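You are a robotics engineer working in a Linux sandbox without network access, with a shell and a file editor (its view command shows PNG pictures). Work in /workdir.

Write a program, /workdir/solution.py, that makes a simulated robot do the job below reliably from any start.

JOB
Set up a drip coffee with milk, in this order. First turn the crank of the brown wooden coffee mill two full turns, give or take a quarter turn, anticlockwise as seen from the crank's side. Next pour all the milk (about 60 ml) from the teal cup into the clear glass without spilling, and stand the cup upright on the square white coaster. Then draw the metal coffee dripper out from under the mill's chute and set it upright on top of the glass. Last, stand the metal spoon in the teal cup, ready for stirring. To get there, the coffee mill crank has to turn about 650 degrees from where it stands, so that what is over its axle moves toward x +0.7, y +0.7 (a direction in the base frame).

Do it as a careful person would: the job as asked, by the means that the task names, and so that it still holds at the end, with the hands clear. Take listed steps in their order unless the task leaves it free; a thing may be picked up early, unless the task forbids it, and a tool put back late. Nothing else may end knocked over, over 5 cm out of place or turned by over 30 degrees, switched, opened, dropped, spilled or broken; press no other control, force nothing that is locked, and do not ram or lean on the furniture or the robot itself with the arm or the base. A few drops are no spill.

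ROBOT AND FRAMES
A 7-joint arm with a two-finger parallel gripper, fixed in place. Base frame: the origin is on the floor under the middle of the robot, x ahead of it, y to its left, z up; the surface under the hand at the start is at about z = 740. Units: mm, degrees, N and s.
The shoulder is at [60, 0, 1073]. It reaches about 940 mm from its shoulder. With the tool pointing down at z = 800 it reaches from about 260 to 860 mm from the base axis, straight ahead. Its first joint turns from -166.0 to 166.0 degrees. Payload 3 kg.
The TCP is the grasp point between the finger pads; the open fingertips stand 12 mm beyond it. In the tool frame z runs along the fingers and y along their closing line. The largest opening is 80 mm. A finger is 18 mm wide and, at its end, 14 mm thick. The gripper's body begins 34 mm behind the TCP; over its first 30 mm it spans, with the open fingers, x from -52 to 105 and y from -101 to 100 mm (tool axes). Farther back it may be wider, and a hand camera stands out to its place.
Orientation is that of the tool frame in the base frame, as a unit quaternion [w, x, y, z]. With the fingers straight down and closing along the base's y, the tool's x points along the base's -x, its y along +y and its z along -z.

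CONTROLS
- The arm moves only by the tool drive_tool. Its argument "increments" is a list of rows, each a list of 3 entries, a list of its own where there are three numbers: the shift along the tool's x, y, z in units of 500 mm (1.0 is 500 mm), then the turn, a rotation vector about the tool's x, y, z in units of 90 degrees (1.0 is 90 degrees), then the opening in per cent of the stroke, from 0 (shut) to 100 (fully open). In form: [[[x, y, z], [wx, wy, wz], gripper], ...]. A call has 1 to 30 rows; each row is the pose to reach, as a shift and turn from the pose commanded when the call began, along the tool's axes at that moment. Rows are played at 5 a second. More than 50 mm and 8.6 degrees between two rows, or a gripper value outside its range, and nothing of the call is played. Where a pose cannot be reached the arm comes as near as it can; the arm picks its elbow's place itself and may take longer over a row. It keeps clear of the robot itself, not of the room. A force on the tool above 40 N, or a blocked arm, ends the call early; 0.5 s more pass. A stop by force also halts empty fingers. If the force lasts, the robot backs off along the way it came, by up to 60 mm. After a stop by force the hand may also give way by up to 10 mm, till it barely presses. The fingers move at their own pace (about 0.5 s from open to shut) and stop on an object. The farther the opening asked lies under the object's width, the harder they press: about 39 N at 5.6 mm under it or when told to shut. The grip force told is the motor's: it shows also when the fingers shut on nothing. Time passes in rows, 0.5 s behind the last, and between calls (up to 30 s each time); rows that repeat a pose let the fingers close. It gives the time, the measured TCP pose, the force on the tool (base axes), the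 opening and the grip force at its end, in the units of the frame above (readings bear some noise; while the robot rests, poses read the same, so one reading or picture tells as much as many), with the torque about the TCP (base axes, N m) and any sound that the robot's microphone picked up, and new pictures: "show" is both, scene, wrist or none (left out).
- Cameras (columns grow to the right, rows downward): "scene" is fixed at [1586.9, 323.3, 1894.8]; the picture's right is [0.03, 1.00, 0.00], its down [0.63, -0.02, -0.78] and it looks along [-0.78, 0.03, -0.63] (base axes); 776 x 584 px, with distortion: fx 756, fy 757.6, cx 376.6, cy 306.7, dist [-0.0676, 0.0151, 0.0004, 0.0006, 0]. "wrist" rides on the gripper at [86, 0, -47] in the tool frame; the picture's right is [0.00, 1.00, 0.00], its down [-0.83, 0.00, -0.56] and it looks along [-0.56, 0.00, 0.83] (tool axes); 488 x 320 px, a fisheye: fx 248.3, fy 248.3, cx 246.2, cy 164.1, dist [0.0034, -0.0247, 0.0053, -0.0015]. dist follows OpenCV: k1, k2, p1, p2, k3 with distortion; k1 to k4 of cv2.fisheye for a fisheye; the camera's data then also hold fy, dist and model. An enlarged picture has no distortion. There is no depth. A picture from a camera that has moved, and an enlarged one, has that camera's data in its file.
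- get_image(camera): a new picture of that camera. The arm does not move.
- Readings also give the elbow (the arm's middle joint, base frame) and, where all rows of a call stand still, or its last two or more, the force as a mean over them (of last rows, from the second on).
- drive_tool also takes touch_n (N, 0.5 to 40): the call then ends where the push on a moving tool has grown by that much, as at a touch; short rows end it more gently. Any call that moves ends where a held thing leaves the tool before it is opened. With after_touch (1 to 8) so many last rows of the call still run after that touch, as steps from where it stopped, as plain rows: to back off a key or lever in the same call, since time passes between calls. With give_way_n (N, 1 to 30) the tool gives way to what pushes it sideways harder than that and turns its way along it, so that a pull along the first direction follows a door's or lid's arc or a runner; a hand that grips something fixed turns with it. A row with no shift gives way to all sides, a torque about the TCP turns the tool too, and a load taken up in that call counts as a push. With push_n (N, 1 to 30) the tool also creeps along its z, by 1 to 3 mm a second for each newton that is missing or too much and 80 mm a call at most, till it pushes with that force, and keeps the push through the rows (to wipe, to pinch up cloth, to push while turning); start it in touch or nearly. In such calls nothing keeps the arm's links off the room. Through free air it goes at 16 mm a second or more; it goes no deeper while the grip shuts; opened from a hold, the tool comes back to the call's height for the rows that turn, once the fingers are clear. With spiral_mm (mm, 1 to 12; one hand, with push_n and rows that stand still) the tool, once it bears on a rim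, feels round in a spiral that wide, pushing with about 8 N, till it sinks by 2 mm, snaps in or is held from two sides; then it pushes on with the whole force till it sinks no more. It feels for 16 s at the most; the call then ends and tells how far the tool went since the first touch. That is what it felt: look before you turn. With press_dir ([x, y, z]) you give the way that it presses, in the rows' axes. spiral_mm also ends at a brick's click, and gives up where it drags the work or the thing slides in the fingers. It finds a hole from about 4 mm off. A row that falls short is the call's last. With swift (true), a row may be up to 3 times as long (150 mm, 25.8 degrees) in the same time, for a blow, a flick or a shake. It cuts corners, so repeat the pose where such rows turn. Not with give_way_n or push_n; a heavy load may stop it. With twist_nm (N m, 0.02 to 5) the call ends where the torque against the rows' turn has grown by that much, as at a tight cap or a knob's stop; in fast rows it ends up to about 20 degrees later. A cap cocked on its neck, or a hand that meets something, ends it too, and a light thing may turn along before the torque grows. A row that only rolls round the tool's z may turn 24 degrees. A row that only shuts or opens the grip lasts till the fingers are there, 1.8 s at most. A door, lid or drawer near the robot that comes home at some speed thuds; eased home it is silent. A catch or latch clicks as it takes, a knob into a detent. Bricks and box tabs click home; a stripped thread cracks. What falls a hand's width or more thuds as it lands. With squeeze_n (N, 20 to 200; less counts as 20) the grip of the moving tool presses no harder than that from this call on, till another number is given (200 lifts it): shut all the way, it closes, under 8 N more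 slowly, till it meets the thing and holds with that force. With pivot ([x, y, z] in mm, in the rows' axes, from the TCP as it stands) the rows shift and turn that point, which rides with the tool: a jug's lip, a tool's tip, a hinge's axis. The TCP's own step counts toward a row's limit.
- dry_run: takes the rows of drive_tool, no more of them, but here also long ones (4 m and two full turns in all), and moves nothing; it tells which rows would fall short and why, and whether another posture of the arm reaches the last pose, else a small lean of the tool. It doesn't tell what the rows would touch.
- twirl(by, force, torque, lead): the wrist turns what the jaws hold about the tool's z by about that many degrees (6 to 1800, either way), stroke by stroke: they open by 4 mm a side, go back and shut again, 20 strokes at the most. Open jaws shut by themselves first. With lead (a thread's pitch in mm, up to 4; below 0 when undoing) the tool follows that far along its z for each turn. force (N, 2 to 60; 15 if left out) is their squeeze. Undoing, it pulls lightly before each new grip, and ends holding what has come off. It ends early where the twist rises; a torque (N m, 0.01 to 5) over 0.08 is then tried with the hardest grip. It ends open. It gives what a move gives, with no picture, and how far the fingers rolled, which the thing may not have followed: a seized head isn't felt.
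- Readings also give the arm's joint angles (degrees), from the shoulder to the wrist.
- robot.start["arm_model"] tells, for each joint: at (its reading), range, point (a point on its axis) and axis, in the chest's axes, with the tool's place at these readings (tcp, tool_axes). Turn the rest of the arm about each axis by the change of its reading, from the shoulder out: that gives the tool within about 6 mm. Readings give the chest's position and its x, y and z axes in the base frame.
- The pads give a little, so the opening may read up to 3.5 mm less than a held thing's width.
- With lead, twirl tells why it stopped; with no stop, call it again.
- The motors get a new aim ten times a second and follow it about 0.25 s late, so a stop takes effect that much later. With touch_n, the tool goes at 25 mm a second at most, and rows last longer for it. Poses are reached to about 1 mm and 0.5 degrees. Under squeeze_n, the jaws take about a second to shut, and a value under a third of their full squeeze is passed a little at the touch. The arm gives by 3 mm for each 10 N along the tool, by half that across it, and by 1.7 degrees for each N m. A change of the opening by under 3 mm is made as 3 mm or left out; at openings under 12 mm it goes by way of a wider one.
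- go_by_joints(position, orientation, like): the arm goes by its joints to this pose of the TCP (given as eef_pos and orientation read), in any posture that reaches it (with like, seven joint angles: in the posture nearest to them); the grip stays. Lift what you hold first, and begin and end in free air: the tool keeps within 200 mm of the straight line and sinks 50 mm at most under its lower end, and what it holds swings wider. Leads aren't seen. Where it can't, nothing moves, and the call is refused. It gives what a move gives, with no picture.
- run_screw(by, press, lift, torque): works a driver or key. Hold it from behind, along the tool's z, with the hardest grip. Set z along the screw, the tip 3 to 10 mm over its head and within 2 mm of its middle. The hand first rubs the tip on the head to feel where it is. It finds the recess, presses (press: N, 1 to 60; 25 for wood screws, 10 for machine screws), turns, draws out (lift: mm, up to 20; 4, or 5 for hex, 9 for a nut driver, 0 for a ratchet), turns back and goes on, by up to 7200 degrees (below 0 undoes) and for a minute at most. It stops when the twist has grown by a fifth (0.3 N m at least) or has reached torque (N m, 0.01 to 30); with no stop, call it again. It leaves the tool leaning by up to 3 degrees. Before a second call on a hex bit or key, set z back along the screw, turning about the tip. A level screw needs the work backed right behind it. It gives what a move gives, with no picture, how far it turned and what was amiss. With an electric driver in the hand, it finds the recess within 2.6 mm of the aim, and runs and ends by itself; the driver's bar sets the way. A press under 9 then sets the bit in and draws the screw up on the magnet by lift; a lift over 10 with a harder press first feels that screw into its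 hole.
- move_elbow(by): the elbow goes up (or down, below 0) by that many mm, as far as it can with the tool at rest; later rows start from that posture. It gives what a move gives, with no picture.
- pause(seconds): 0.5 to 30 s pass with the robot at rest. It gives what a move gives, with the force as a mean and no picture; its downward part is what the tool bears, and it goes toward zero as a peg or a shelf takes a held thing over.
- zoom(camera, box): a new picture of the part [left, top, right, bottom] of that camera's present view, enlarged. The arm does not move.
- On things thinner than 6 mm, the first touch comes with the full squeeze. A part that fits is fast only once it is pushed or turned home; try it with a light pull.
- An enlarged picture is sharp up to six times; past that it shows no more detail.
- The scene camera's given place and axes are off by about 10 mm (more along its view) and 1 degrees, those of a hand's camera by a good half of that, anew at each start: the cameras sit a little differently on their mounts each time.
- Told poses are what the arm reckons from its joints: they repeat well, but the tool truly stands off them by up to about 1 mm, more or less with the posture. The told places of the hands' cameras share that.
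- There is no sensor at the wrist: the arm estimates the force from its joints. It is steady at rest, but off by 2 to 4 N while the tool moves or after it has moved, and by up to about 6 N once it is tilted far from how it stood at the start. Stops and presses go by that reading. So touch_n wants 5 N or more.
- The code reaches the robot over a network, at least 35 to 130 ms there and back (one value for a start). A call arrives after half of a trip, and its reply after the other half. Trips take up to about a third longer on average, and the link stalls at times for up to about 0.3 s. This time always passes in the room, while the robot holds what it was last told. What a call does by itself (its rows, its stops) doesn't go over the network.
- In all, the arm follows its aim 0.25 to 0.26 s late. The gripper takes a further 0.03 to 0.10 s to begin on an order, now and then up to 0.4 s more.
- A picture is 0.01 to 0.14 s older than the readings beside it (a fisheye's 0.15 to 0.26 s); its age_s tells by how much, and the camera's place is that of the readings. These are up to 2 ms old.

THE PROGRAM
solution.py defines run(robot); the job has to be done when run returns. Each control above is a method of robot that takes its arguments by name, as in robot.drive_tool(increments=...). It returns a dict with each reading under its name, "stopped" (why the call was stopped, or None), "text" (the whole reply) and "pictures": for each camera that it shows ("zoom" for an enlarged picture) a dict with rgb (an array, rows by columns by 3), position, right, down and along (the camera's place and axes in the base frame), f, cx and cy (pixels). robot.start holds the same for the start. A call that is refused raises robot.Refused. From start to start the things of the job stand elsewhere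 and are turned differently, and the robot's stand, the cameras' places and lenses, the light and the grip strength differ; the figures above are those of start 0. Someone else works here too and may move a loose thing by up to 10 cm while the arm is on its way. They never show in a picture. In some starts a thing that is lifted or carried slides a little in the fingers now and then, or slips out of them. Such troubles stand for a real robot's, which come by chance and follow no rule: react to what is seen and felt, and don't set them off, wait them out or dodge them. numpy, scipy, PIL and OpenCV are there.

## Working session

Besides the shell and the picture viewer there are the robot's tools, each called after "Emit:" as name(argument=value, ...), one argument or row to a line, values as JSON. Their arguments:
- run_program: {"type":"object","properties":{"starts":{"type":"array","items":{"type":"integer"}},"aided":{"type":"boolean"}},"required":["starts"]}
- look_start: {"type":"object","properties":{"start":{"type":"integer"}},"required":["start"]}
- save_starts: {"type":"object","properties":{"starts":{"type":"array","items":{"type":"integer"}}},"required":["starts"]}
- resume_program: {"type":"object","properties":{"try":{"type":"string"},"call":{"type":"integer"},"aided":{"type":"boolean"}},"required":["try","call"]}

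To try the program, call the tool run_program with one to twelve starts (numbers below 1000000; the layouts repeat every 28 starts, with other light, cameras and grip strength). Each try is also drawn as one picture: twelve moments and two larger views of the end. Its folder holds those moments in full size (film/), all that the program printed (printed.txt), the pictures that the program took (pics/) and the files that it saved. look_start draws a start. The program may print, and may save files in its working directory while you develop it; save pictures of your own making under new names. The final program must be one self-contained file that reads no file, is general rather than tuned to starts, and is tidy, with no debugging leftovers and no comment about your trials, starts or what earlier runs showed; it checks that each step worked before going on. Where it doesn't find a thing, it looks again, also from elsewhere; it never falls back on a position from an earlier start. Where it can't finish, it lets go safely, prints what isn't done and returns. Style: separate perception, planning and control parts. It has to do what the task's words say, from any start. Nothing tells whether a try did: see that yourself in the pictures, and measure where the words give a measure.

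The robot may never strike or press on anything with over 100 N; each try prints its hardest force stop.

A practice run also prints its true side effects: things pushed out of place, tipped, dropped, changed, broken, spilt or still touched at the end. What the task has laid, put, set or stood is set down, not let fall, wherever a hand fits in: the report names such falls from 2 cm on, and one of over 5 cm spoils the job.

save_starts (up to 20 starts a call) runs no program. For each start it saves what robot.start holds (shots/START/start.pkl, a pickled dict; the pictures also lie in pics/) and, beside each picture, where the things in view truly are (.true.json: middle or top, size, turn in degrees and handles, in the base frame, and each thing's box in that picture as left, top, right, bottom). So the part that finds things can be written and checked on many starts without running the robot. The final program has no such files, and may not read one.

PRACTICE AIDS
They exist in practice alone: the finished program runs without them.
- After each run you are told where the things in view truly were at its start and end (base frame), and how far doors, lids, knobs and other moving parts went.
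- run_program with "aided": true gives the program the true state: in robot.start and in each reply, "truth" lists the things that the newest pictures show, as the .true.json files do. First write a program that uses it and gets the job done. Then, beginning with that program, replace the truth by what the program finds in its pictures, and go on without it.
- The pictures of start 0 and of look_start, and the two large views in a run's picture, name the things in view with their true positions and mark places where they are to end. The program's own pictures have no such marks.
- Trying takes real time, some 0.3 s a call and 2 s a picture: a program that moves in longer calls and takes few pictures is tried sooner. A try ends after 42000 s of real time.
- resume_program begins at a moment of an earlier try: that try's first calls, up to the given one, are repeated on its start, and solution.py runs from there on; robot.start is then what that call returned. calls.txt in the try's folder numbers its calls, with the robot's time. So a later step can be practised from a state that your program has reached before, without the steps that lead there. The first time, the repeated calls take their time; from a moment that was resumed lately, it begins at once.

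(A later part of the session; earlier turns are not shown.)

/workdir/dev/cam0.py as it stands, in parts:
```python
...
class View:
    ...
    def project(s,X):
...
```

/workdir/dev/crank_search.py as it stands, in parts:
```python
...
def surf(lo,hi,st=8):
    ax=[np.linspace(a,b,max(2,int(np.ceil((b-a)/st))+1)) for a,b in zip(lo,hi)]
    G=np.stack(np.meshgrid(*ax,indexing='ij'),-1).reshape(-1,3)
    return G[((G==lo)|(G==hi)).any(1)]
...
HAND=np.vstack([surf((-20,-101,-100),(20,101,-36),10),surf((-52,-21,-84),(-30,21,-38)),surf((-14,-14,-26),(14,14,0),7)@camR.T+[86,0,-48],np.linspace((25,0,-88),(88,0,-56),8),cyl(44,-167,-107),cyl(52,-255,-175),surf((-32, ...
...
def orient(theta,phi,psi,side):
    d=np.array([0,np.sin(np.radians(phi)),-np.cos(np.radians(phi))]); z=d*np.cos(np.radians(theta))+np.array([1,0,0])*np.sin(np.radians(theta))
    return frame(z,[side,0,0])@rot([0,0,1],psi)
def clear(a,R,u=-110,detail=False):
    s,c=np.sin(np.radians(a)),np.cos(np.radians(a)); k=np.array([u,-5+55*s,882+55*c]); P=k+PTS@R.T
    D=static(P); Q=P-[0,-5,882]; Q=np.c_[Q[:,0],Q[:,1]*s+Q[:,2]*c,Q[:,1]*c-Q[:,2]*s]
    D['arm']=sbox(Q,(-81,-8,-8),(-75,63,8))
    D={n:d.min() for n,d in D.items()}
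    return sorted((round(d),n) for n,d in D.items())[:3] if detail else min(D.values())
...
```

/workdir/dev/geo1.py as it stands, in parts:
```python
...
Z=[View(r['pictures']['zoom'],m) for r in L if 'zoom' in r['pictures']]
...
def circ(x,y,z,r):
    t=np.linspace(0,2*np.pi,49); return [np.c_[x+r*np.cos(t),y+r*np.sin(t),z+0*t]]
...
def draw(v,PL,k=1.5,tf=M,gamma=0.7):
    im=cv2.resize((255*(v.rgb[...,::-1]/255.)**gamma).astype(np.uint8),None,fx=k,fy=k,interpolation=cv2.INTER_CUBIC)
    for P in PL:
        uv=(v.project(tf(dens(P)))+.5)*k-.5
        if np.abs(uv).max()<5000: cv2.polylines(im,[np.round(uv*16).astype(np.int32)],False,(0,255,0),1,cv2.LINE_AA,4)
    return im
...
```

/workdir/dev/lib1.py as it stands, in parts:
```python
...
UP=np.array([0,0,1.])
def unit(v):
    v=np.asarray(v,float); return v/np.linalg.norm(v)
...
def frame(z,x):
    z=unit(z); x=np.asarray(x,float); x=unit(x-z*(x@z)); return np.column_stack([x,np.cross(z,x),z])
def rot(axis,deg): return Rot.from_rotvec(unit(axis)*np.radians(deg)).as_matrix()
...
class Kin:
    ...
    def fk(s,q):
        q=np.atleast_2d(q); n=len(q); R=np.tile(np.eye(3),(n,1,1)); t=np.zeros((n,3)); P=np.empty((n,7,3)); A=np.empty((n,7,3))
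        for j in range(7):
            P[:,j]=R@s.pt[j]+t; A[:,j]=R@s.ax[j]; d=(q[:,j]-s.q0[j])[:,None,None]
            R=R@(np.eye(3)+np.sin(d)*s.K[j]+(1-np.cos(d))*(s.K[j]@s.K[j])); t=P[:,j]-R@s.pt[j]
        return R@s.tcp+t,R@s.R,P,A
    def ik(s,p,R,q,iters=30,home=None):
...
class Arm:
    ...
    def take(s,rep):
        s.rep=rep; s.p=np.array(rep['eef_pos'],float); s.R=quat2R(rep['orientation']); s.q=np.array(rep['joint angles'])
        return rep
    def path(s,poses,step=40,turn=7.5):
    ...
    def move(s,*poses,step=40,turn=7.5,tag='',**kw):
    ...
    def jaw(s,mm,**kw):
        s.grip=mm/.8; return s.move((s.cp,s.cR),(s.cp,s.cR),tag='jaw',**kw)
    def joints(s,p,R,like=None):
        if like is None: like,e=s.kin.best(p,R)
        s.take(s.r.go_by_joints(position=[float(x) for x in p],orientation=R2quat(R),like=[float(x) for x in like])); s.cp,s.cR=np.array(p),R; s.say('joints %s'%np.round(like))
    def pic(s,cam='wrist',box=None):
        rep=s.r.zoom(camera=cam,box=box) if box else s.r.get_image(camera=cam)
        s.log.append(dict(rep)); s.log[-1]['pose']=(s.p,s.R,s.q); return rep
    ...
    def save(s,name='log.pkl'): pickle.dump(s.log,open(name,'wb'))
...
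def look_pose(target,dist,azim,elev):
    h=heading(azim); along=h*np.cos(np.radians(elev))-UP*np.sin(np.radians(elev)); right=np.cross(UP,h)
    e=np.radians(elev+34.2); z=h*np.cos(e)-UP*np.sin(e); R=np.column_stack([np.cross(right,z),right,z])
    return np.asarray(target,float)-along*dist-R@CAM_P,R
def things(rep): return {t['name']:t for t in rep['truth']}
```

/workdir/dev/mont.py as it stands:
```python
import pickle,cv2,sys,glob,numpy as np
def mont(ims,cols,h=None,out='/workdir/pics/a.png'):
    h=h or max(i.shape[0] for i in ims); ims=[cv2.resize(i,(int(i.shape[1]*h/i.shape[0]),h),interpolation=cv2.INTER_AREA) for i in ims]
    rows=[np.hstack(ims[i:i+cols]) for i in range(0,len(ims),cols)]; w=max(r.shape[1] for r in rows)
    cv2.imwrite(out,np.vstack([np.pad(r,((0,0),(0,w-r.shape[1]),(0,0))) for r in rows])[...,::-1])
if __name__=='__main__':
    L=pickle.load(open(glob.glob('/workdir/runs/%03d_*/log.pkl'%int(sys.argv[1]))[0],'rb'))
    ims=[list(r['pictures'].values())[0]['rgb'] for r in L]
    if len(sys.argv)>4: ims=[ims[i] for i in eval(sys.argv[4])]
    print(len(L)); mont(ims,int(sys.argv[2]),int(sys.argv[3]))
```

View /workdir/pics/a.png

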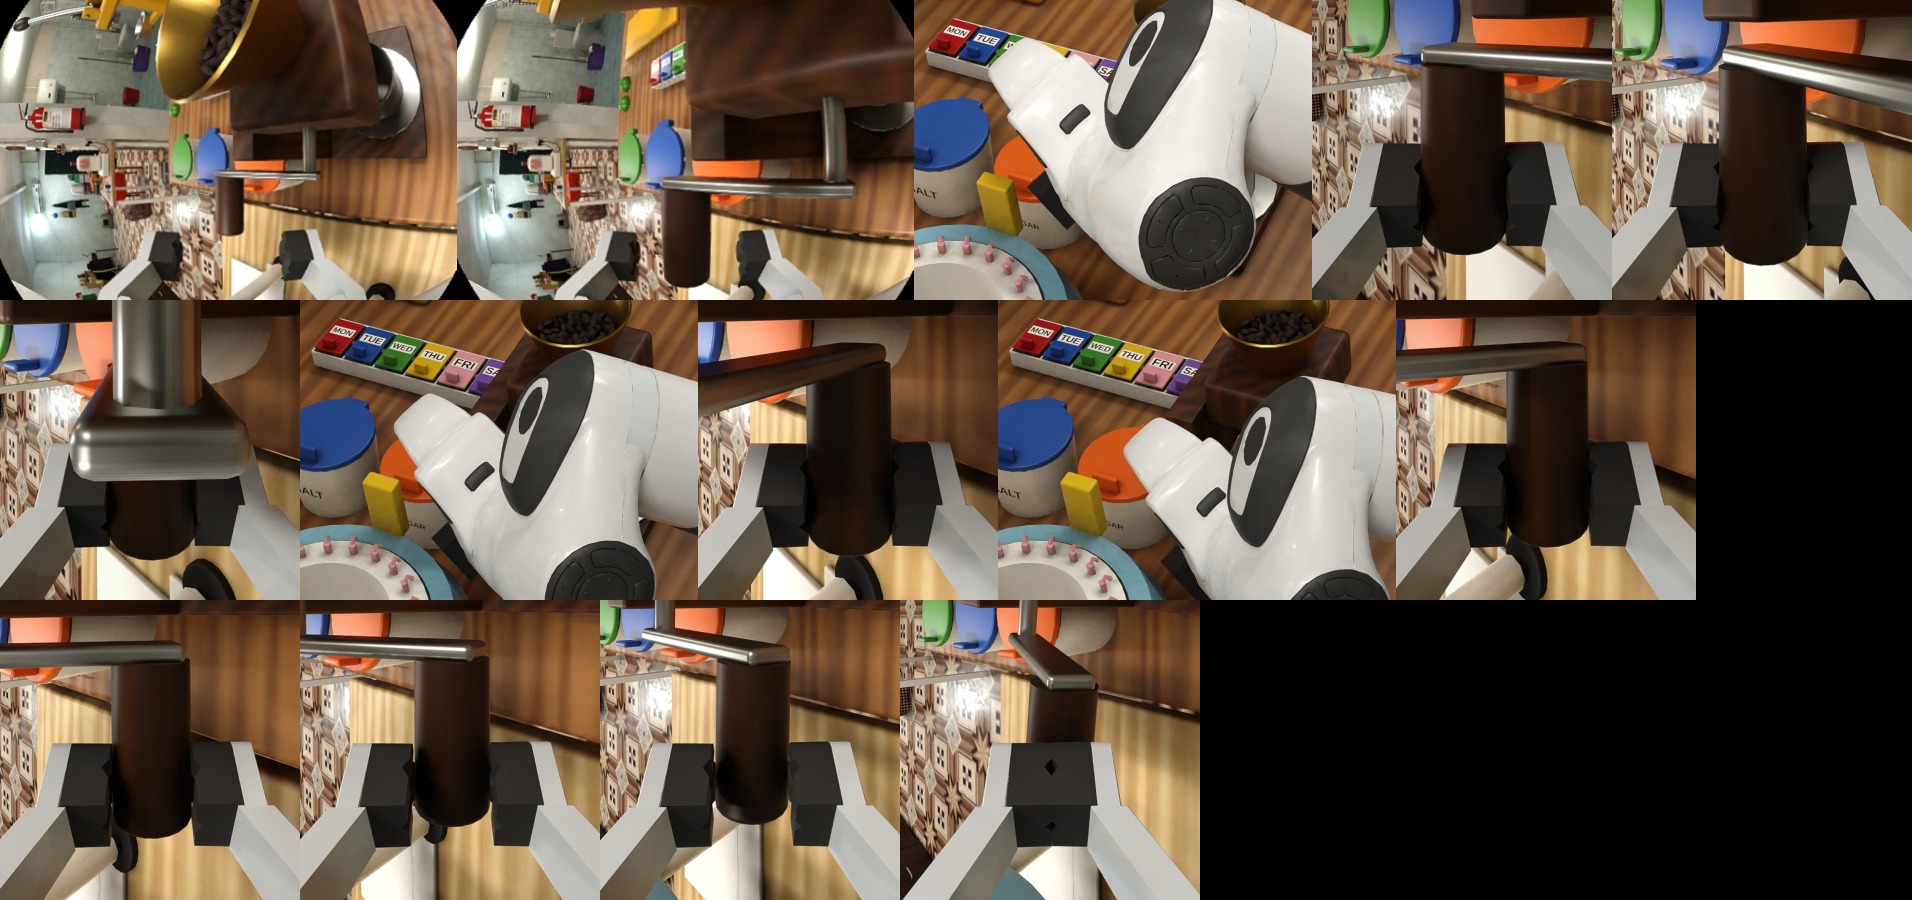

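```bash
cd /workdir/dev; cat > cs3.py <<'E'
from crank_search import *
import crank_search as cs
cs.PTS=cs.PTS-[0,0,2]
phis=list(range(-30,91,10))
print('    ',*['%6d'%p for p in phis])
for a in range(0,360,15):
    row=[]
    for ph in phis:
        c=[(clear(a,orient(th,ph,0,1),-113),th) for th in (5,10,15,20,25,28,31,34,37)]
        b=max(c); row.append('%3d/%2d'%(round(b[0]),b[1]))
    print('%4d'%a,*row)
E
time python3 cs3.py
```

```text
        -30    -20    -10      0     10     20     30     40     50     60     70     80     90
   0  21/10  22/ 5  22/ 5  22/ 5  22/ 5  22/ 5  21/10  21/15  21/15  21/15  21/15  21/15  21/10
  15  21/10  21/10  22/ 5  22/ 5  22/ 5  21/10  21/10  20/20  20/20  20/25  20/25  20/20  20/20
  30  21/10  21/10  21/10  22/ 5  21/10  21/10  21/15  20/25  19/28  19/28  19/28  20/25  19/31
  45  21/15  21/15  21/15  21/10  21/15  21/15  20/20  19/28  19/34  19/34  19/34  19/31  12/34
  60  21/15  20/15  20/20  20/20  20/20  17/25  14/25  12/31  13/34  15/34  17/31   8/34   6/34
  75  21/10  20/20  17/25  17/25  15/25  12/28   8/34   9/34  10/34  11/31  10/34   4/34   5/34
  90  22/ 5  20/15  13/25   9/25   5/28   3/28   5/31   7/34   8/31   8/31   3/34   4/34   4/34
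 105  21/10  21/15  12/20   6/25   1/28   2/28   4/31   5/31   8/31   6/34   0/31   4/34   5/34
 120  21/15  19/20  10/20   1/25  -1/25   1/31   4/31   7/31   6/34   0/31   2/34   6/34   6/34
 135  10/20  11/20   8/20  -1/25  -1/25   3/28   3/28   2/34   6/34   0/34   6/34   7/34   2/37
 150   2/25   0/20   0/20  -2/25   2/25   3/28   1/31   2/34   5/34   5/34   7/31   1/ 5  -7/37
 165  -2/25  -6/31  -6/31   2/25   3/28  -3/28   1/31   6/37   7/34  13/31   4/20  -4/ 5 -12/37
 180  -7/28  -6/31  -6/25   2/28   1/28  -2/28   6/34   9/34  17/31  14/20   4/ 5  -6/ 5 -14/37
 195  -7/28  -6/25   0/25   3/25   3/28   5/31  13/37  19/31  20/20  18/10   6/ 5  -4/ 5 -12/37
 210  -6/31  -6/31   3/28   5/25   8/25  16/31  19/31  20/20  21/10  22/ 5  12/ 5   1/ 5  -7/37
 225  -6/20   0/25   3/28   7/25  16/25  20/25  20/20  21/10  22/ 5  22/ 5  21/ 5  10/ 5   2/37
 240  -3/25   1/28   3/28   8/25  20/25  21/15  21/10  22/ 5  22/ 5  22/ 5  22/ 5  21/ 5  14/37
 255   0/28   2/28   4/25  13/25  20/25  22/ 5  22/ 5  22/ 5  22/ 5  22/ 5  22/ 5  22/ 5  22/ 5
 270   1/28   3/28  10/28  17/28  20/20  22/ 5  22/ 5  22/ 5  22/ 5  22/ 5  22/ 5  22/ 5  22/ 5
 285   3/28   9/25  16/28  20/25  20/20  21/10  22/ 5  22/ 5  22/ 5  22/ 5  22/ 5  22/ 5  22/ 5
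 300  14/25  20/25  20/20  20/20  20/15  21/15  21/10  22/ 5  22/ 5  22/ 5  22/ 5  22/ 5  22/ 5
 315  20/20  21/15  21/15  21/10  21/10  21/10  21/10  21/10  22/ 5  22/ 5  22/ 5  22/ 5  22/ 5
 330  21/15  21/10  21/10  22/ 5  21/10  21/10  21/10  21/10  21/10  22/ 5  22/ 5  22/ 5  22/ 5
 345  21/10  21/10  22/ 5  22/ 5  22/ 5  21/10  21/10  21/10  21/10  21/10  21/10  22/ 5  22/ 5
real	0m6.339s
user	0m6.308s
sys	0m0.092s
```

```bash
cd /workdir/dev; cat > cs4.py <<'E'
from crank_search import *
import crank_search as cs
def setup(w,yk,zk):
    h=w/2
    F=np.vstack([surf((-9,h,-10),(9,h+14,12),7),surf((-11,h,-34),(11,h+26,-14),9)]); F=np.vstack([F,F*[1,-1,1]])
    cs.PTS=np.vstack([HAND,F]); return yk,zk
def cl(a,th,ph,yk,zk,u=-111):
    R=orient(th,ph,0,1); d=np.array([0,np.sin(np.radians(ph)),-np.cos(np.radians(ph))]); y=np.array([0,np.cos(np.radians(ph)),np.sin(np.radians(ph))])
    keep=cs.PTS; cs.PTS=keep+(-yk*y-zk*d)@R
    c=clear(a,R,u); cs.PTS=keep; return c
# delta = a+phi : velocity is along +y at 0, along +z at 90, along -y at 180
for name,w,yk,zk,dn in [('cage',22,0,4,180),('open inner',80,30,4,180),('outer shut',0,-24,4,180),('outer open',80,-64,4,180),('tip',0,0,22,90)]:
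    setup(w,yk,zk); print(name)
    for a in range(105,196,15):
        row=[]
        for dl in (-30,-15,0,15,30,45,60):
            ph=dn+dl-a; b=max((cl(a,th,ph,yk,zk),th) for th in (0,5,10,15,20,24,28,31,34,37))
            row.append('ph%4d:%3d/%2d'%(ph,round(b[0]),b[1]))
        print(a,*row)
E
time python3 cs4.py
```

```text
cage
105 ph  45:  9/34 ph  60:  3/34 ph  75:  3/34 ph  90:  3/34 ph 105:  5/34 ph 120:-24/37 ph 135:-62/37
120 ph  30:  2/31 ph  45:  5/34 ph  60:  3/34 ph  75:  3/34 ph  90:  5/34 ph 105: -8/37 ph 120:-37/37
135 ph  15:  0/31 ph  30:  5/31 ph  45:  3/34 ph  60:  3/34 ph  75:  7/34 ph  90:  2/37 ph 105:-19/37
150 ph   0: -3/24 ph  15:  2/28 ph  30: -1/34 ph  45:  4/37 ph  60:  6/34 ph  75:  4/24 ph  90: -7/37
165 ph -15: -2/24 ph   0:  1/28 ph  15:  3/28 ph  30:  0/34 ph  45:  3/37 ph  60: 14/31 ph  75:  2/ 0
180 ph -30: -6/28 ph -15: -5/24 ph   0:  3/28 ph  15:  1/28 ph  30:  6/34 ph  45: 15/34 ph  60: 15/20
195 ph -45: -6/28 ph -30: -5/31 ph -15: -2/24 ph   0:  3/28 ph  15:  5/28 ph  30: 16/37 ph  45: 17/20
open inner
105 ph  45:  6/37 ph  60:  3/34 ph  75:  3/34 ph  90: -3/37 ph 105:-24/37 ph 120:-50/37 ph 135:-83/37
120 ph  30:  4/31 ph  45:  4/37 ph  60:  3/34 ph  75: -2/ 0 ph  90:-16/37 ph 105:-37/37 ph 120:-63/37
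135 ph  15:  2/28 ph  30:  0/34 ph  45:  3/34 ph  60:  3/28 ph  75:-13/ 0 ph  90:-28/37 ph 105:-48/37
150 ph   0:  1/28 ph  15:  0/28 ph  30:  3/37 ph  45:  8/34 ph  60:  1/ 0 ph  75:-22/ 0 ph  90:-37/37
165 ph -15: -4/28 ph   0:  4/28 ph  15:  0/31 ph  30: 10/37 ph  45: 15/28 ph  60: -5/ 0 ph  75:-27/ 0
180 ph -30: -5/24 ph -15: -2/24 ph   0:  6/28 ph  15:  7/34 ph  30: 16/28 ph  45: 18/15 ph  60: -6/ 0
195 ph -45: -5/31 ph -30: -5/24 ph -15:  1/28 ph   0:  6/28 ph  15: 15/34 ph  30: 18/15 ph  45: 18/15
outer shut
105 ph  45:  6/34 ph  60: 10/34 ph  75:  3/34 ph  90:  3/34 ph 105:  5/37 ph 120: -3/37 ph 135:-45/37
120 ph  30:  2/31 ph  45:  7/34 ph  60:  5/34 ph  75:  3/34 ph  90:  5/34 ph 105: 10/34 ph 120:-16/37
135 ph  15: -3/28 ph  30:  2/31 ph  45:  8/31 ph  60:  3/34 ph  75:  3/34 ph  90: 13/34 ph 105:  4/37
150 ph   0:  4/20 ph  15: -1/28 ph  30:  3/31 ph  45:  3/34 ph  60:  3/34 ph  75: 12/34 ph  90: 16/28
165 ph -15: -1/24 ph   0: -1/24 ph  15:  2/28 ph  30:  5/31 ph  45:  6/37 ph  60:  7/34 ph  75: 16/28
180 ph -30: -2/28 ph -15: -6/28 ph   0:  0/24 ph  15:  2/28 ph  30:  4/31 ph  45: 11/37 ph  60: 16/31
195 ph -45: -8/28 ph -30: -6/28 ph -15: -5/31 ph   0:  1/28 ph  15:  2/28 ph  30: 10/31 ph  45: 16/31
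outer open
105 ph  45:  7/31 ph  60:  7/34 ph  75: 10/34 ph  90: 13/31 ph 105:  9/34 ph 120: 10/34 ph 135:-17/37
120 ph  30:  8/ 0 ph  45:  3/31 ph  60:  7/37 ph  75: 10/34 ph  90:  5/34 ph 105: 14/34 ph 120: 12/34
135 ph  15: 18/15 ph  30:  5/ 0 ph  45:  3/31 ph  60:  7/34 ph  75:  9/31 ph  90: 13/34 ph 105: 16/28
150 ph   0:  7/ 5 ph  15: 12/20 ph  30: -1/28 ph  45:  6/34 ph  60: 12/34 ph  75:  9/34 ph  90: 16/28
165 ph -15:-10/ 0 ph   0:  1/ 5 ph  15:  4/20 ph  30:  0/31 ph  45:  7/34 ph  60: 13/34 ph  75: 16/31
180 ph -30: -7/20 ph -15:-10/ 0 ph   0:  0/10 ph  15: -1/24 ph  30:  2/31 ph  45: 11/34 ph  60: 16/34
195 ph -45: -7/24 ph -30: -3/28 ph -15: -6/15 ph   0: -1/20 ph  15: -1/28 ph  30:  5/34 ph  45: 15/34
tip
105 ph -45: 20/ 5 ph -30: 21/ 0 ph -15: 18/20 ph   0: 11/28 ph  15:  7/28 ph  30:  9/37 ph  45: 11/37
120 ph -60:  9/37 ph -45: 17/28 ph -30: 20/ 5 ph -15: 16/20 ph   0:  5/28 ph  15:  3/31 ph  30:  7/34
135 ph -75:  5/37 ph -60:  5/37 ph -45:  9/31 ph -30: 19/10 ph -15: 11/20 ph   0:  0/28 ph  15:  2/31
150 ph -90: -7/37 ph -75:  5/37 ph -60:  3/34 ph -45:  2/31 ph -30: 17/20 ph -15:  4/20 ph   0:  0/28
165 ph-105:-38/37 ph -90:-12/37 ph -75:  2/28 ph -60:  0/31 ph -45:  1/31 ph -30:  9/20 ph -15:  1/24
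180 ph-120:-73/37 ph-105:-40/37 ph -90:-14/37 ph -75:  2/20 ph -60:  1/28 ph -45: -2/28 ph -30:  3/20
195 ph-135:-114/37 ph-120:-72/37 ph-105:-38/37 ph -90:-12/37 ph -75:  3/28 ph -60: -1/24 ph -45:  1/28
real	0m3.858s
user	0m4.002s
sys	0m0.048s
```

```bash
cd /workdir/dev; python3 - <<'E'
from crank_search import *
import crank_search as cs
cs.PTS=cs.PTS-[0,0,1]
for a0,a1,p0,p1 in [(0,45,72,27),(45,70,68,43),(70,90,63,43),(90,110,60,40),(110,185,48,54),(110,185,50,50),(110,185,46,60),(185,230,60,15),(230,295,75,10),(295,360,50,50)]:
    r=[(round(min(clear(a0+(a1-a0)*t,orient(th,p0+(p1-p0)*t,0,1),-113) for t in np.linspace(0,1,16)),1),th) for th in (15,20,25,28,31,32,33,34,35,37)]
    print(a0,a1,p0,p1,sorted(r)[::-1][:4])
E
sed -i "s/extra=\[l for l in rep\['text'\].split('\\\\n') if /extra=[l for l in rep['text'].split('\\\\n') if not l.startswith(('joints allow','mean force')) and /" lib1.py; grep -n "extra=" lib1.py | cut -c1-150
cat > t_crank.py <<'E'
STROKES=[(0,45,72,27,25,1),(45,70,68,43,32,1),(70,90,63,43,32,1),(90,110,60,40,32,1),(110,185,48,54,34,0),(185,230,60,15,28,1),(230,295,75,10,22,1),(295,360,50,50,20,0)]
def run(robot):
    a=Arm(robot); T=things(robot.start)
    d=T['coffee dripper']; A=rot(UP,d['yaw']); H=np.array(d['centre'])*[1,1,0]+A@[0,15,0]+A@[0,1.5,2]
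    def M(*X): return H+A@X
    def orient(theta,phi):
        d=np.array([0,np.sin(np.radians(phi)),-np.cos(np.radians(phi))]); z=d*np.cos(np.radians(theta))+np.array([1,0,0])*np.sin(np.radians(theta))
        return A@frame(z,[1,0,0])
    def pose(an,ph,th):
        R=orient(th,ph); return M(-111,-5+55*np.sin(np.radians(an)),882+55*np.cos(np.radians(an)))-R[:,2],R
    p,R=pose(70,52,33); back=-A@[0,np.sin(np.radians(52)),-np.cos(np.radians(52))]
    pre=p+back*70
    a.move((a.p*[1,1,0]+UP*1150,a.R))
    a.joints(pre*[1,1,0]+UP*1120,R)
    a.jaw(36)
    a.move((pre,R))
    a.move((p,R),step=15,touch_n=8)
    an=70; end=755
    while an<end:
        a0,a1,p0,p1,th,g=[s for s in STROKES if s[0]<=an%360<s[1]][0]
        off=an-an%360; stop=min(end,a1+off); ph=lambda x:p0+(p1-p0)*(x-off-a0)/(a1-a0)
        a.move(pose(an,ph(an),th),tag=None); F0=np.array(a.rep['wrist_force'])
        a.grip=0 if g else 22.5/.8
        a.move((a.cp,a.cR),(a.cp,a.cR),tag=None,squeeze_n=20); F1=np.array(a.rep['wrist_force']); w=a.rep['width']
        a.move(*[pose(x,ph(x),th) for x in np.linspace(an,stop,int((stop-an)/5)+2)[1:]],tag=None); F2=np.array(a.rep['wrist_force']); T2=np.array(a.rep['ft_torque']); w2=a.rep['width']
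        a.grip=36/.8; a.move((a.cp,a.cR),tag=None); F3=np.array(a.rep['wrist_force']); T3=np.array(a.rep['ft_torque'])
        an=stop
        t=things(a.pic('wrist')); c=t.get('coffee mill crank',{})
        print(an,'true',c.get('now'),c.get('pivot'),c.get('axis'),'w',w,w2,'dF grip',np.round(A.T@(F1-F0),1),'end',np.round(A.T@(F2-F3),1),np.round(A.T@(T2-T3),2),'q',np.round(a.q).astype(int))
    a.move((a.cp+back*70,a.cR)); a.take(robot.pause(seconds=2))
    a.save()
E
cat lib1.py t_crank.py > ../solution.py
```

```text
0 45 72 27 [(np.float64(19.2), 25), (np.float64(18.0), 28), (np.float64(14.5), 20), (np.float64(13.4), 31)]
45 70 68 43 [(np.float64(9.8), 33), (np.float64(9.4), 34), (np.float64(8.7), 35), (np.float64(8.4), 32)]
70 90 63 43 [(np.float64(7.9), 34), (np.float64(7.3), 33), (np.float64(6.7), 35), (np.float64(5.8), 32)]
90 110 60 40 [(np.float64(7.1), 32), (np.float64(5.5), 33), (np.float64(5.4), 31), (np.float64(3.6), 34)]
110 185 48 54 [(np.float64(4.8), 34), (np.float64(3.4), 33), (np.float64(1.6), 32), (np.float64(1.3), 35)]
110 185 50 50 [(np.float64(5.1), 34), (np.float64(3.4), 33), (np.float64(2.8), 35), (np.float64(1.6), 32)]
110 185 46 60 [(np.float64(3.6), 34), (np.float64(3.4), 33), (np.float64(1.6), 32), (np.float64(0.4), 35)]
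185 230 60 15 [(np.float64(13.7), 20), (np.float64(12.3), 25), (np.float64(11.4), 28), (np.float64(10.4), 31)]
230 295 75 10 [(np.float64(16.6), 15), (np.float64(16.3), 20), (np.float64(15.6), 25), (np.float64(15.1), 28)]
295 360 50 50 [(np.float64(20.5), 15), (np.float64(19.8), 20), (np.float64(19.2), 25), (np.float64(18.9), 28)]
72:            extra=[l for l in rep['text'].split('\n') if not l.startswith(('joints allow','mean force')) and l.split(':')[0] not in ('t','eef_pos',
```

Emit:
run_program(
  starts=[8],
  aided=true,
)

```text
start 8: the program ran to its end; ended at 121 s after 82 calls; force stops 0; side effects: none; picture: runs/009_start8/film.png
truly, at the start (base frame, mm): coffee mill crank middle [311.0, 524.0, 897.0], turned to 70.0 degrees (shut 0.0, open 360.0); tooth mug middle [561.0, 184.0, 790.0], turned -11.0 degrees; glass middle [571.0, 350.0, 788.0], turned 150.0 degrees; blank coaster middle [702.0, 228.0, 742.0], turned 134.0 degrees; coffee dripper middle [339.0, 424.0, 782.0], turned -45.0 degrees; spoon middle [481.0, 141.0, 745.0], turned -45.0 degrees; noodle pot middle [792.0, 28.0, 880.0], turned 45.0 degrees; camping stove knob middle [736.0, -113.0, 776.0], turned to 0.0 degrees (shut 0.0, open 160.0); coffee mill hopper middle [350.0, 435.0, 930.0], turned to 0.0 degrees (shut 0.0, open 5.0)
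truly, at the end (base frame, mm): coffee mill crank middle [299.0, 516.0, 919.0], turned to 751.2 degrees (shut 0.0, open 360.0); tooth mug middle [561.0, 184.0, 790.0], turned -11.0 degrees; glass middle [571.0, 350.0, 788.0], turned 150.0 degrees; blank coaster middle [702.0, 228.0, 742.0], turned 134.0 degrees; coffee dripper middle [339.0, 428.0, 782.0], turned -46.0 degrees; spoon middle [481.0, 141.0, 745.0], turned -45.0 degrees; coffee mill hopper middle [349.0, 438.0, 930.0], turned to 0.0 degrees (shut 0.0, open 5.0); knitting machine needle five middle [184.0, 628.0, 915.0], slid to -0.0 (shut 0.0, open 24.0); knitting machine needle six middle [200.0, 636.0, 915.0], slid to -0.0 (shut 0.0, open 24.0); knitting machine needle four middle [167.0, 624.0, 915.0], slid to -0.0 (shut 0.0, open 24.0); knitting machine needle seven middle [212.0, 649.0, 915.0], slid to -0.0 (shut 0.0, open 24.0); knitting machine needle three middle [149.0, 625.0, 915.0], slid to -0.0 (shut 0.0, open 24.0); knitting machine needle eight middle [221.0, 664.0, 915.0], slid to -0.0 (shut 0.0, open 24.0); knitting machine needle two middle [133.0, 631.0, 915.0], slid to -0.0 (shut 0.0, open 24.0); coffee mill middle [351.0, 440.0, 822.0], turned -46.0 degrees; knitting machine needle nine middle [224.0, 681.0, 915.0], slid to -0.0 (shut 0.0, open 24.0)
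truly, parts that move: coffee mill crank turns from 0 (shut) to 360 (open) degrees: 70 at the start, 67.8 to 751.2 on the way, 751.2 at the end; camping stove knob turns from 0 (shut) to 160 (open) degrees: 0 at the start, 0 to 0 on the way, 0 at the end; coffee mill hopper turns from 0 (shut) to 5 (open) degrees: 0 at the start, 0 to 0 on the way, 0 at the end; knitting machine needle six slides from 0 (shut) to 24 (open) mm: -0 at the start, -0 to -0 on the way, -0 at the end; knitting machine needle five slides from 0 (shut) to 24 (open) mm: -0 at the start, -0 to -0 on the way, -0 at the end; knitting machine needle seven slides from 0 (shut) to 24 (open) mm: -0 at the start, -0 to -0 on the way, -0 at the end; knitting machine needle four slides from 0 (shut) to 24 (open) mm: -0 at the start, -0 to -0 on the way, -0 at the end; knitting machine needle eight slides from 0 (shut) to 24 (open) mm: -0 at the start, -0 to -0 on the way, -0 at the end
.01 -0.04  0.06] q [ 73  25   2 120 -78  51  15]
110 true 106.6 [297.0, 481.0, 882.0] [-0.71, 0.71, 0.0] w 19.4 19.4 dF grip [-1.1  3.  -0.1] end [-0.7  3.7  2.5] [-0.23  0.07 -0.03] q [ 72  27   3 119 -76  50  12]
185 true 177.5 [297.0, 481.0, 882.0] [-0.71, 0.71, 0.0] w 22.3 22.8 dF grip [-1.3 -0.1  0.7] end [0.4 1.3 1.6] [-0.06 -0.06 -0.08] q [ 81  28   1 127 -89  58  39]
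230 true 224.7 [297.0, 481.0, 882.0] [-0.71, 0.71, 0.0] w 19.4 19.4 dF grip [-1.2  2.1  2. ] end [-1.6  5.8  0.9] [-0.06 -0.02 -0.03] q [ 67  20   9 129 -50  47 -15]
295 true 290.6 [298.0, 483.0, 882.0] [-0.7, 0.72, 0.0] w 19.4 19.4 dF grip [-0.8 -2.3  0.7] end [-1.4 -0.  -4.1] [ 0.09  0.16 -0.06] q [ 67  10   9 132 -36  47 -31]
360 true 358.4 [298.0, 484.0, 882.0] [-0.69, 0.72, 0.0] w 22.1 21.8 dF grip [-1.2 -0.9 -1.8] end [-0.3 -1.1 -1. ] [-0.02 -0.01 -0.02] q [ 71   8   4 136 -92  42  27]
405 true 400.5 [298.0, 485.0, 882.0] [-0.69, 0.72, 0.0] w 19.4 19.7 dF grip [-0.7 -0.8 -3.1] end [ 1.4 -4.   1.8] [-0.16  0.08 -0.35] q [ 67  16   6 123 -56  45 -14]
430 true 425.9 [298.0, 485.0, 882.0] [-0.69, 0.72, 0.0] w 19.7 19.7 dF grip [-0.   0.1  2.9] end [0.1 3.7 6.4] [-0.01  0.08 -0.24] q [ 72  22   4 121 -76  52  12]
450 true 447.9 [298.0, 484.0, 882.0] [-0.69, 0.72, 0.0] w 19.4 19.4 dF grip [-1.6  3.2 -0.2] end [-1.7  4.1  1.8] [-0.04  0.04 -0.18] q [ 72  25   4 120 -78  51  15]
470 true 469.1 [297.0, 483.0, 882.0] [-0.7, 0.72, 0.0] w 19.4 19.4 dF grip [-0.1 -0.2 -0.6] end [-0.4  3.7  1.4] [-0.01 -0.02 -0.1 ] q [ 71  27   5 119 -76  51  12]
545 true 539.7 [297.0, 483.0, 882.0] [-0.7, 0.72, 0.0] w 22.3 22.6 dF grip [ 0.2 -0.2  0. ] end [-0.1  0.5  1.2] [-0.06  0.04  0.06] q [ 78  28   4 127 -90  60  40]
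590 true 586.1 [297.0, 483.0, 882.0] [-0.7, 0.71, 0.0] w 19.4 19.4 dF grip [ 0.2 -0.8  2.4] end [0.2 4.9 3. ] [ 0.02  0.01 -0.13] q [ 65  20  12 129 -51  48 -14]
655 true 649.4 [297.0, 484.0, 882.0] [-0.7, 0.72, 0.0] w 19.4 19.4 dF grip [-0.8 -2.4  0.5] end [ 0.4 -0.6 -0.7] [-0.14 -0.01 -0.16] q [ 64  10  12 132 -36  47 -30]
720 true 718.0 [297.0, 484.0, 882.0] [-0.69, 0.72, 0.0] w 21.8 22.1 dF grip [ 0.4  0.1 -1.5] end [ 0.4 -2.  -1.1] [ 0.03 -0.03  0.  ] q [ 68   8   7 136 -91  42  26]
755 true 751.2 [297.0, 485.0, 882.0] [-0.69, 0.72, 0.0] w 19.4 19.7 dF grip [-2.8 -0.5 -0.4] end [-1.6 -2.8  1.8] [-0.09  0.13 -0.14] q [ 68  14   6 127 -71  43   3]
 t 117.9 at [251.6 493.1 972.5] err [ 0.3 -0.7 -0.4] 0.2 q [ 69   3   8 136 -65  46   0] F [2.2, 2.0, 0.9] T [-0.25, 0.14, -0.24] w 35.5 0.2
```

```bash
cd /workdir/dev; cat > geo5.py <<'E'
from geo1 import *
from mont import mont
I_=lambda X:X
def ortho(v,c,z,half,res,ang=0):
    g=np.arange(-half[0],half[0],res); h=np.arange(-half[1],half[1],res); X,Y=np.meshgrid(g,h); ca,sa=np.cos(np.radians(ang)),np.sin(np.radians(ang))
    uv=v.project(np.stack([c[0]+X*ca-Y*sa,c[1]+X*sa+Y*ca,z+0*X],-1)).astype(np.float32); return cv2.remap(v.rgb,uv[...,0],uv[...,1],cv2.INTER_CUBIC)
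PL=circ(520,216,840,34)+circ(520,216,740,27)+circ(473,363,835,35)+circ(473,363,740,28)
ims=[]
for i in (0,3,4,5):
    v=Z[i]; im=draw(v,PL,k=3,tf=I_,gamma=1)[...,::-1]
    for c in ((520,216,790),(473,363,790)):
        u=((v.project(np.array(c))+.5)*3).astype(int); p=np.pad(im,((600,600),(600,600),(0,0))); ims.append(p[u[1]+600-230:u[1]+600+230,u[0]+600-200:u[0]+600+200])
sp=[]
for i in (0,3,4,5):
    o=ortho(Z[i],(410,212),744,(100,25),.25,-45)
    for x in range(0,800,40): o[:8 if x%200 else 20,x]=(0,255,0)
    for y in range(20,200,40): o[y,:10]=(0,255,0)
    sp.append(o)
top=np.vstack([np.hstack(ims[:4]),np.hstack(ims[4:])]); bot=np.vstack([np.hstack(sp[:2]),np.hstack(sp[2:])])
cv2.imwrite('../pics/a.png',np.vstack([top,bot])[...,::-1])
E
python3 geo5.py
```

```text
(no output)
```

View /workdir/pics/a.png

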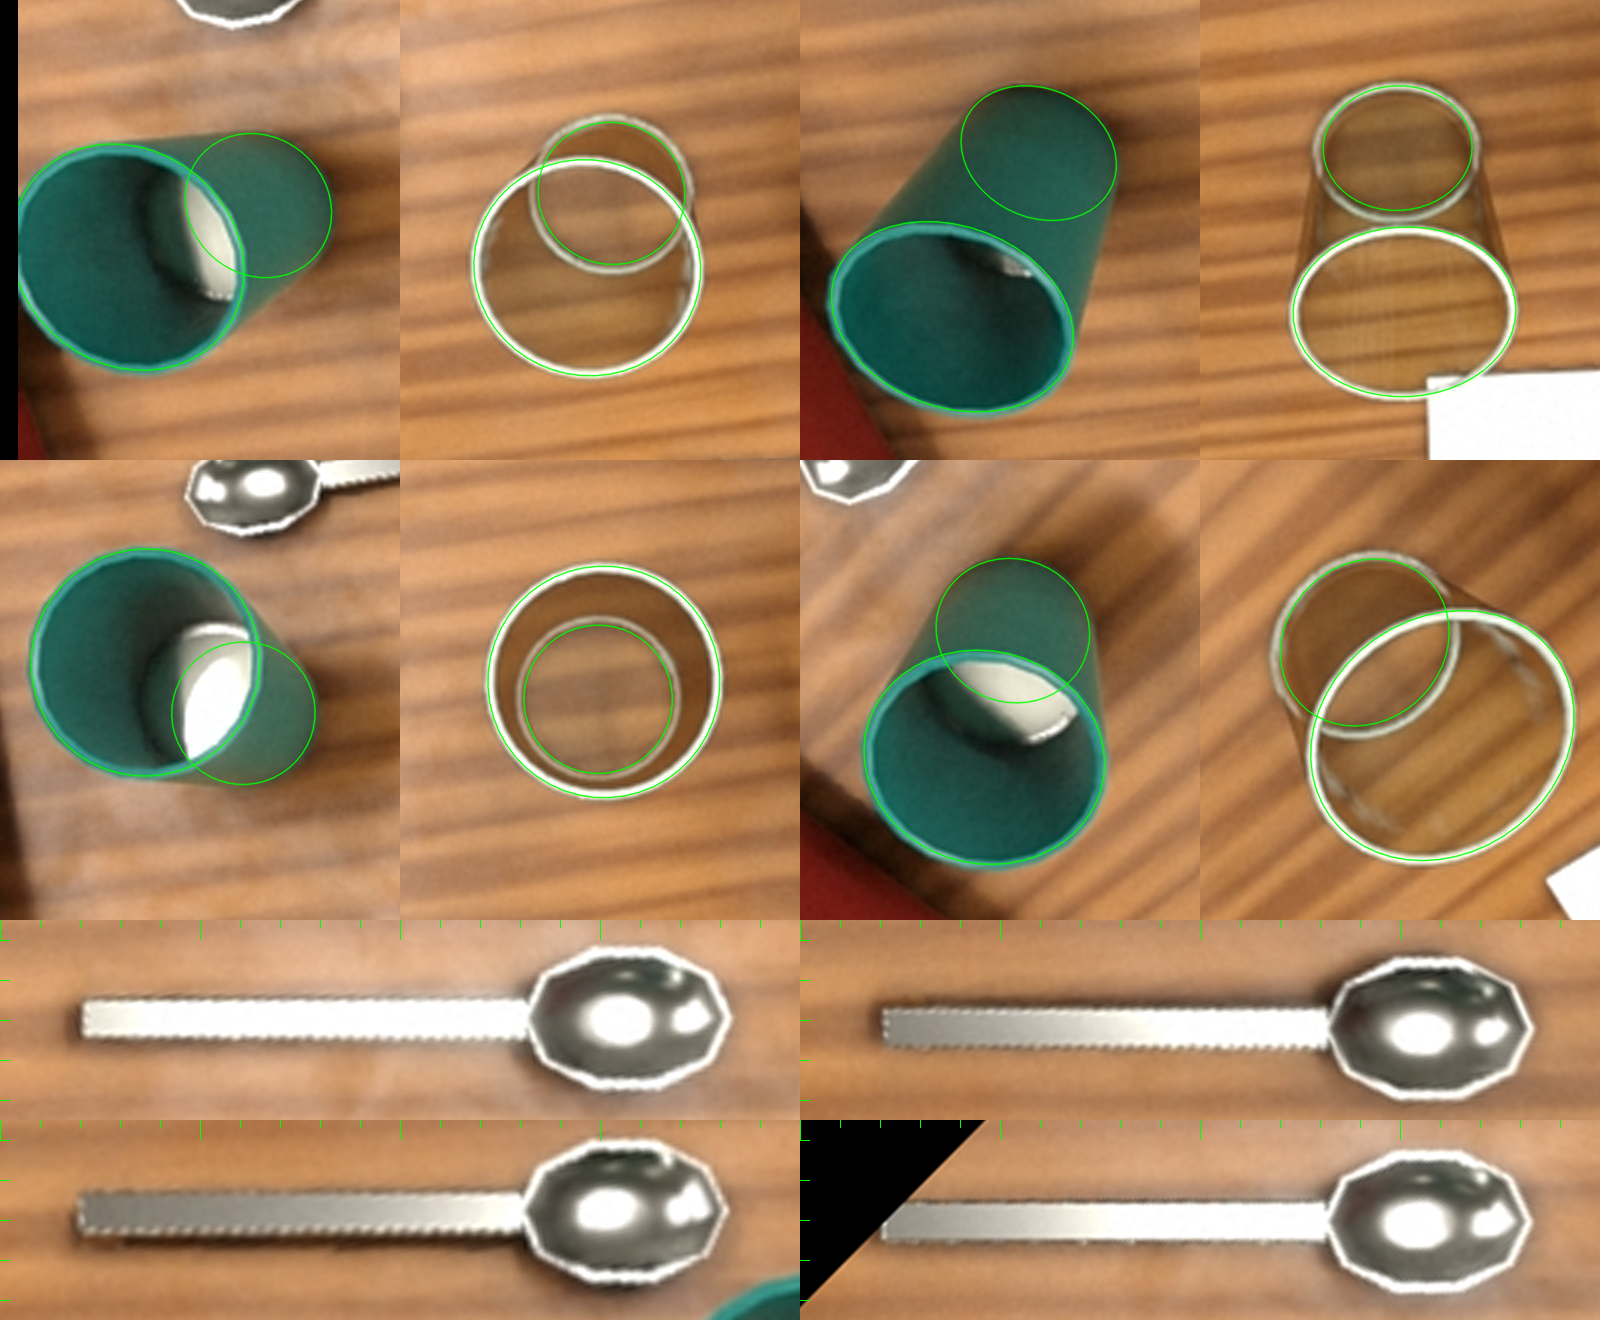

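```bash
cd /workdir/dev; cat > nulltest.py <<'E'
from lib1 import *
import re
st=pickle.load(open('../shots/6/start.pkl','rb')); k=Kin(st)
H=np.array([279.6,505.6,0]); u=unit([1,-1,0]); v=unit([1,1,0])
def M(x,y,z): return H+u*x+v*y+UP*z
P=[look_pose(*x) for x in [(M(200,50,740),480,35,75),(M(200,50,740),480,-15,75),(M(200,50,740),480,85,75),(M(250,50,740),480,35,55),(M(250,50,740),480,35,95),
          (M(400,50,740),480,0,60),(M(0,50,740),480,60,60),(M(-200,50,850),400,90,55),(M(-50,0,870),260,45,50),(M(-50,0,870),260,45,80),(M(-50,0,870),260,-10,50),(M(0,0,830),300,45,25),(M(0,0,830),300,100,35)]]
Q=[np.array(l.split('q [')[1].split(']')[0].split(),float) for l in open('../runs/006_start6/printed.txt') if l.startswith('t ')]
class F: start=st
a=Arm(F); q=np.radians(st['joint angles'])
for pose,qt in zip(P,Q):
    for p,R in a.path([pose],20,4): q,e=k.ik(p,R,q,3)
    a.cp,a.cR=pose
    print(np.round(qt).astype(int),np.round(np.degrees(q[0])-qt).astype(int),np.round(e,1), np.round(k.fk(np.radians(qt))[0]-pose[0],1)); q=np.radians(qt)
E
python3 nulltest.py
```

```text
[ 25   3  21 104   2  92  11] [0 0 0 0 0 0 0] [0.] [[-0.1  0.1  0.2]]
[ 25   2  20 107  16  82  56] [0 0 0 0 0 0 0] [0.] [[ 1.5 -0.4  2.1]]
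[ 23   2  23 105 -13  88 -36] [0 0 0 0 0 0 0] [0.] [[-0.4  0.8  0.7]]
[ 21 -34  19 147  12  64  -2] [0 0 0 0 0 0 0] [0.] [[0.2 0.4 0.8]]
[ 32  52  21  31 -11 134  10] [  5  11  -2 -19  -1  11   0] [35.6] [[-20.8 -13.6  -3.6]]
[ 13 -15  19 129   8  69  28] [  31  114  -16 -123  -48  110  -32] [735.6] [[0.3 0.  1.2]]
[ 34 -20  30 132  10  70  -2] [0 0 0 0 0 0 0] [0.] [[-1.7 -0.1  0.8]]
[ 40  -3  38 112   2  69 -13] [0 0 0 0 0 0 0] [0.] [[-1.1  0.7  1.9]]
[ 36  -9  39 135   4  47  27] [0 0 0 0 0 0 0] [0.] [[ 0.2 -0.3  0.8]]
[38 26 36 90 -4 90 30] [0 0 0 0 0 0 0] [0.] [[0.4 1.4 1.5]]
[ 47   6  34 118 -11  58  98] [ 0  0  0  0  0  0 -1] [0.] [[-1.2  0.9  1.2]]
[ 46 -26  31 170 -28   7  60] [ 0  0  0  0 -1  0  1] [0.] [[ 0.3 -0.8  0.8]]
[102 -27 -54 156 -12  28 -41] [ 1  0 -1  0 -2  0  2] [0.] [[-0.3 -0.8 -0.1]]
```

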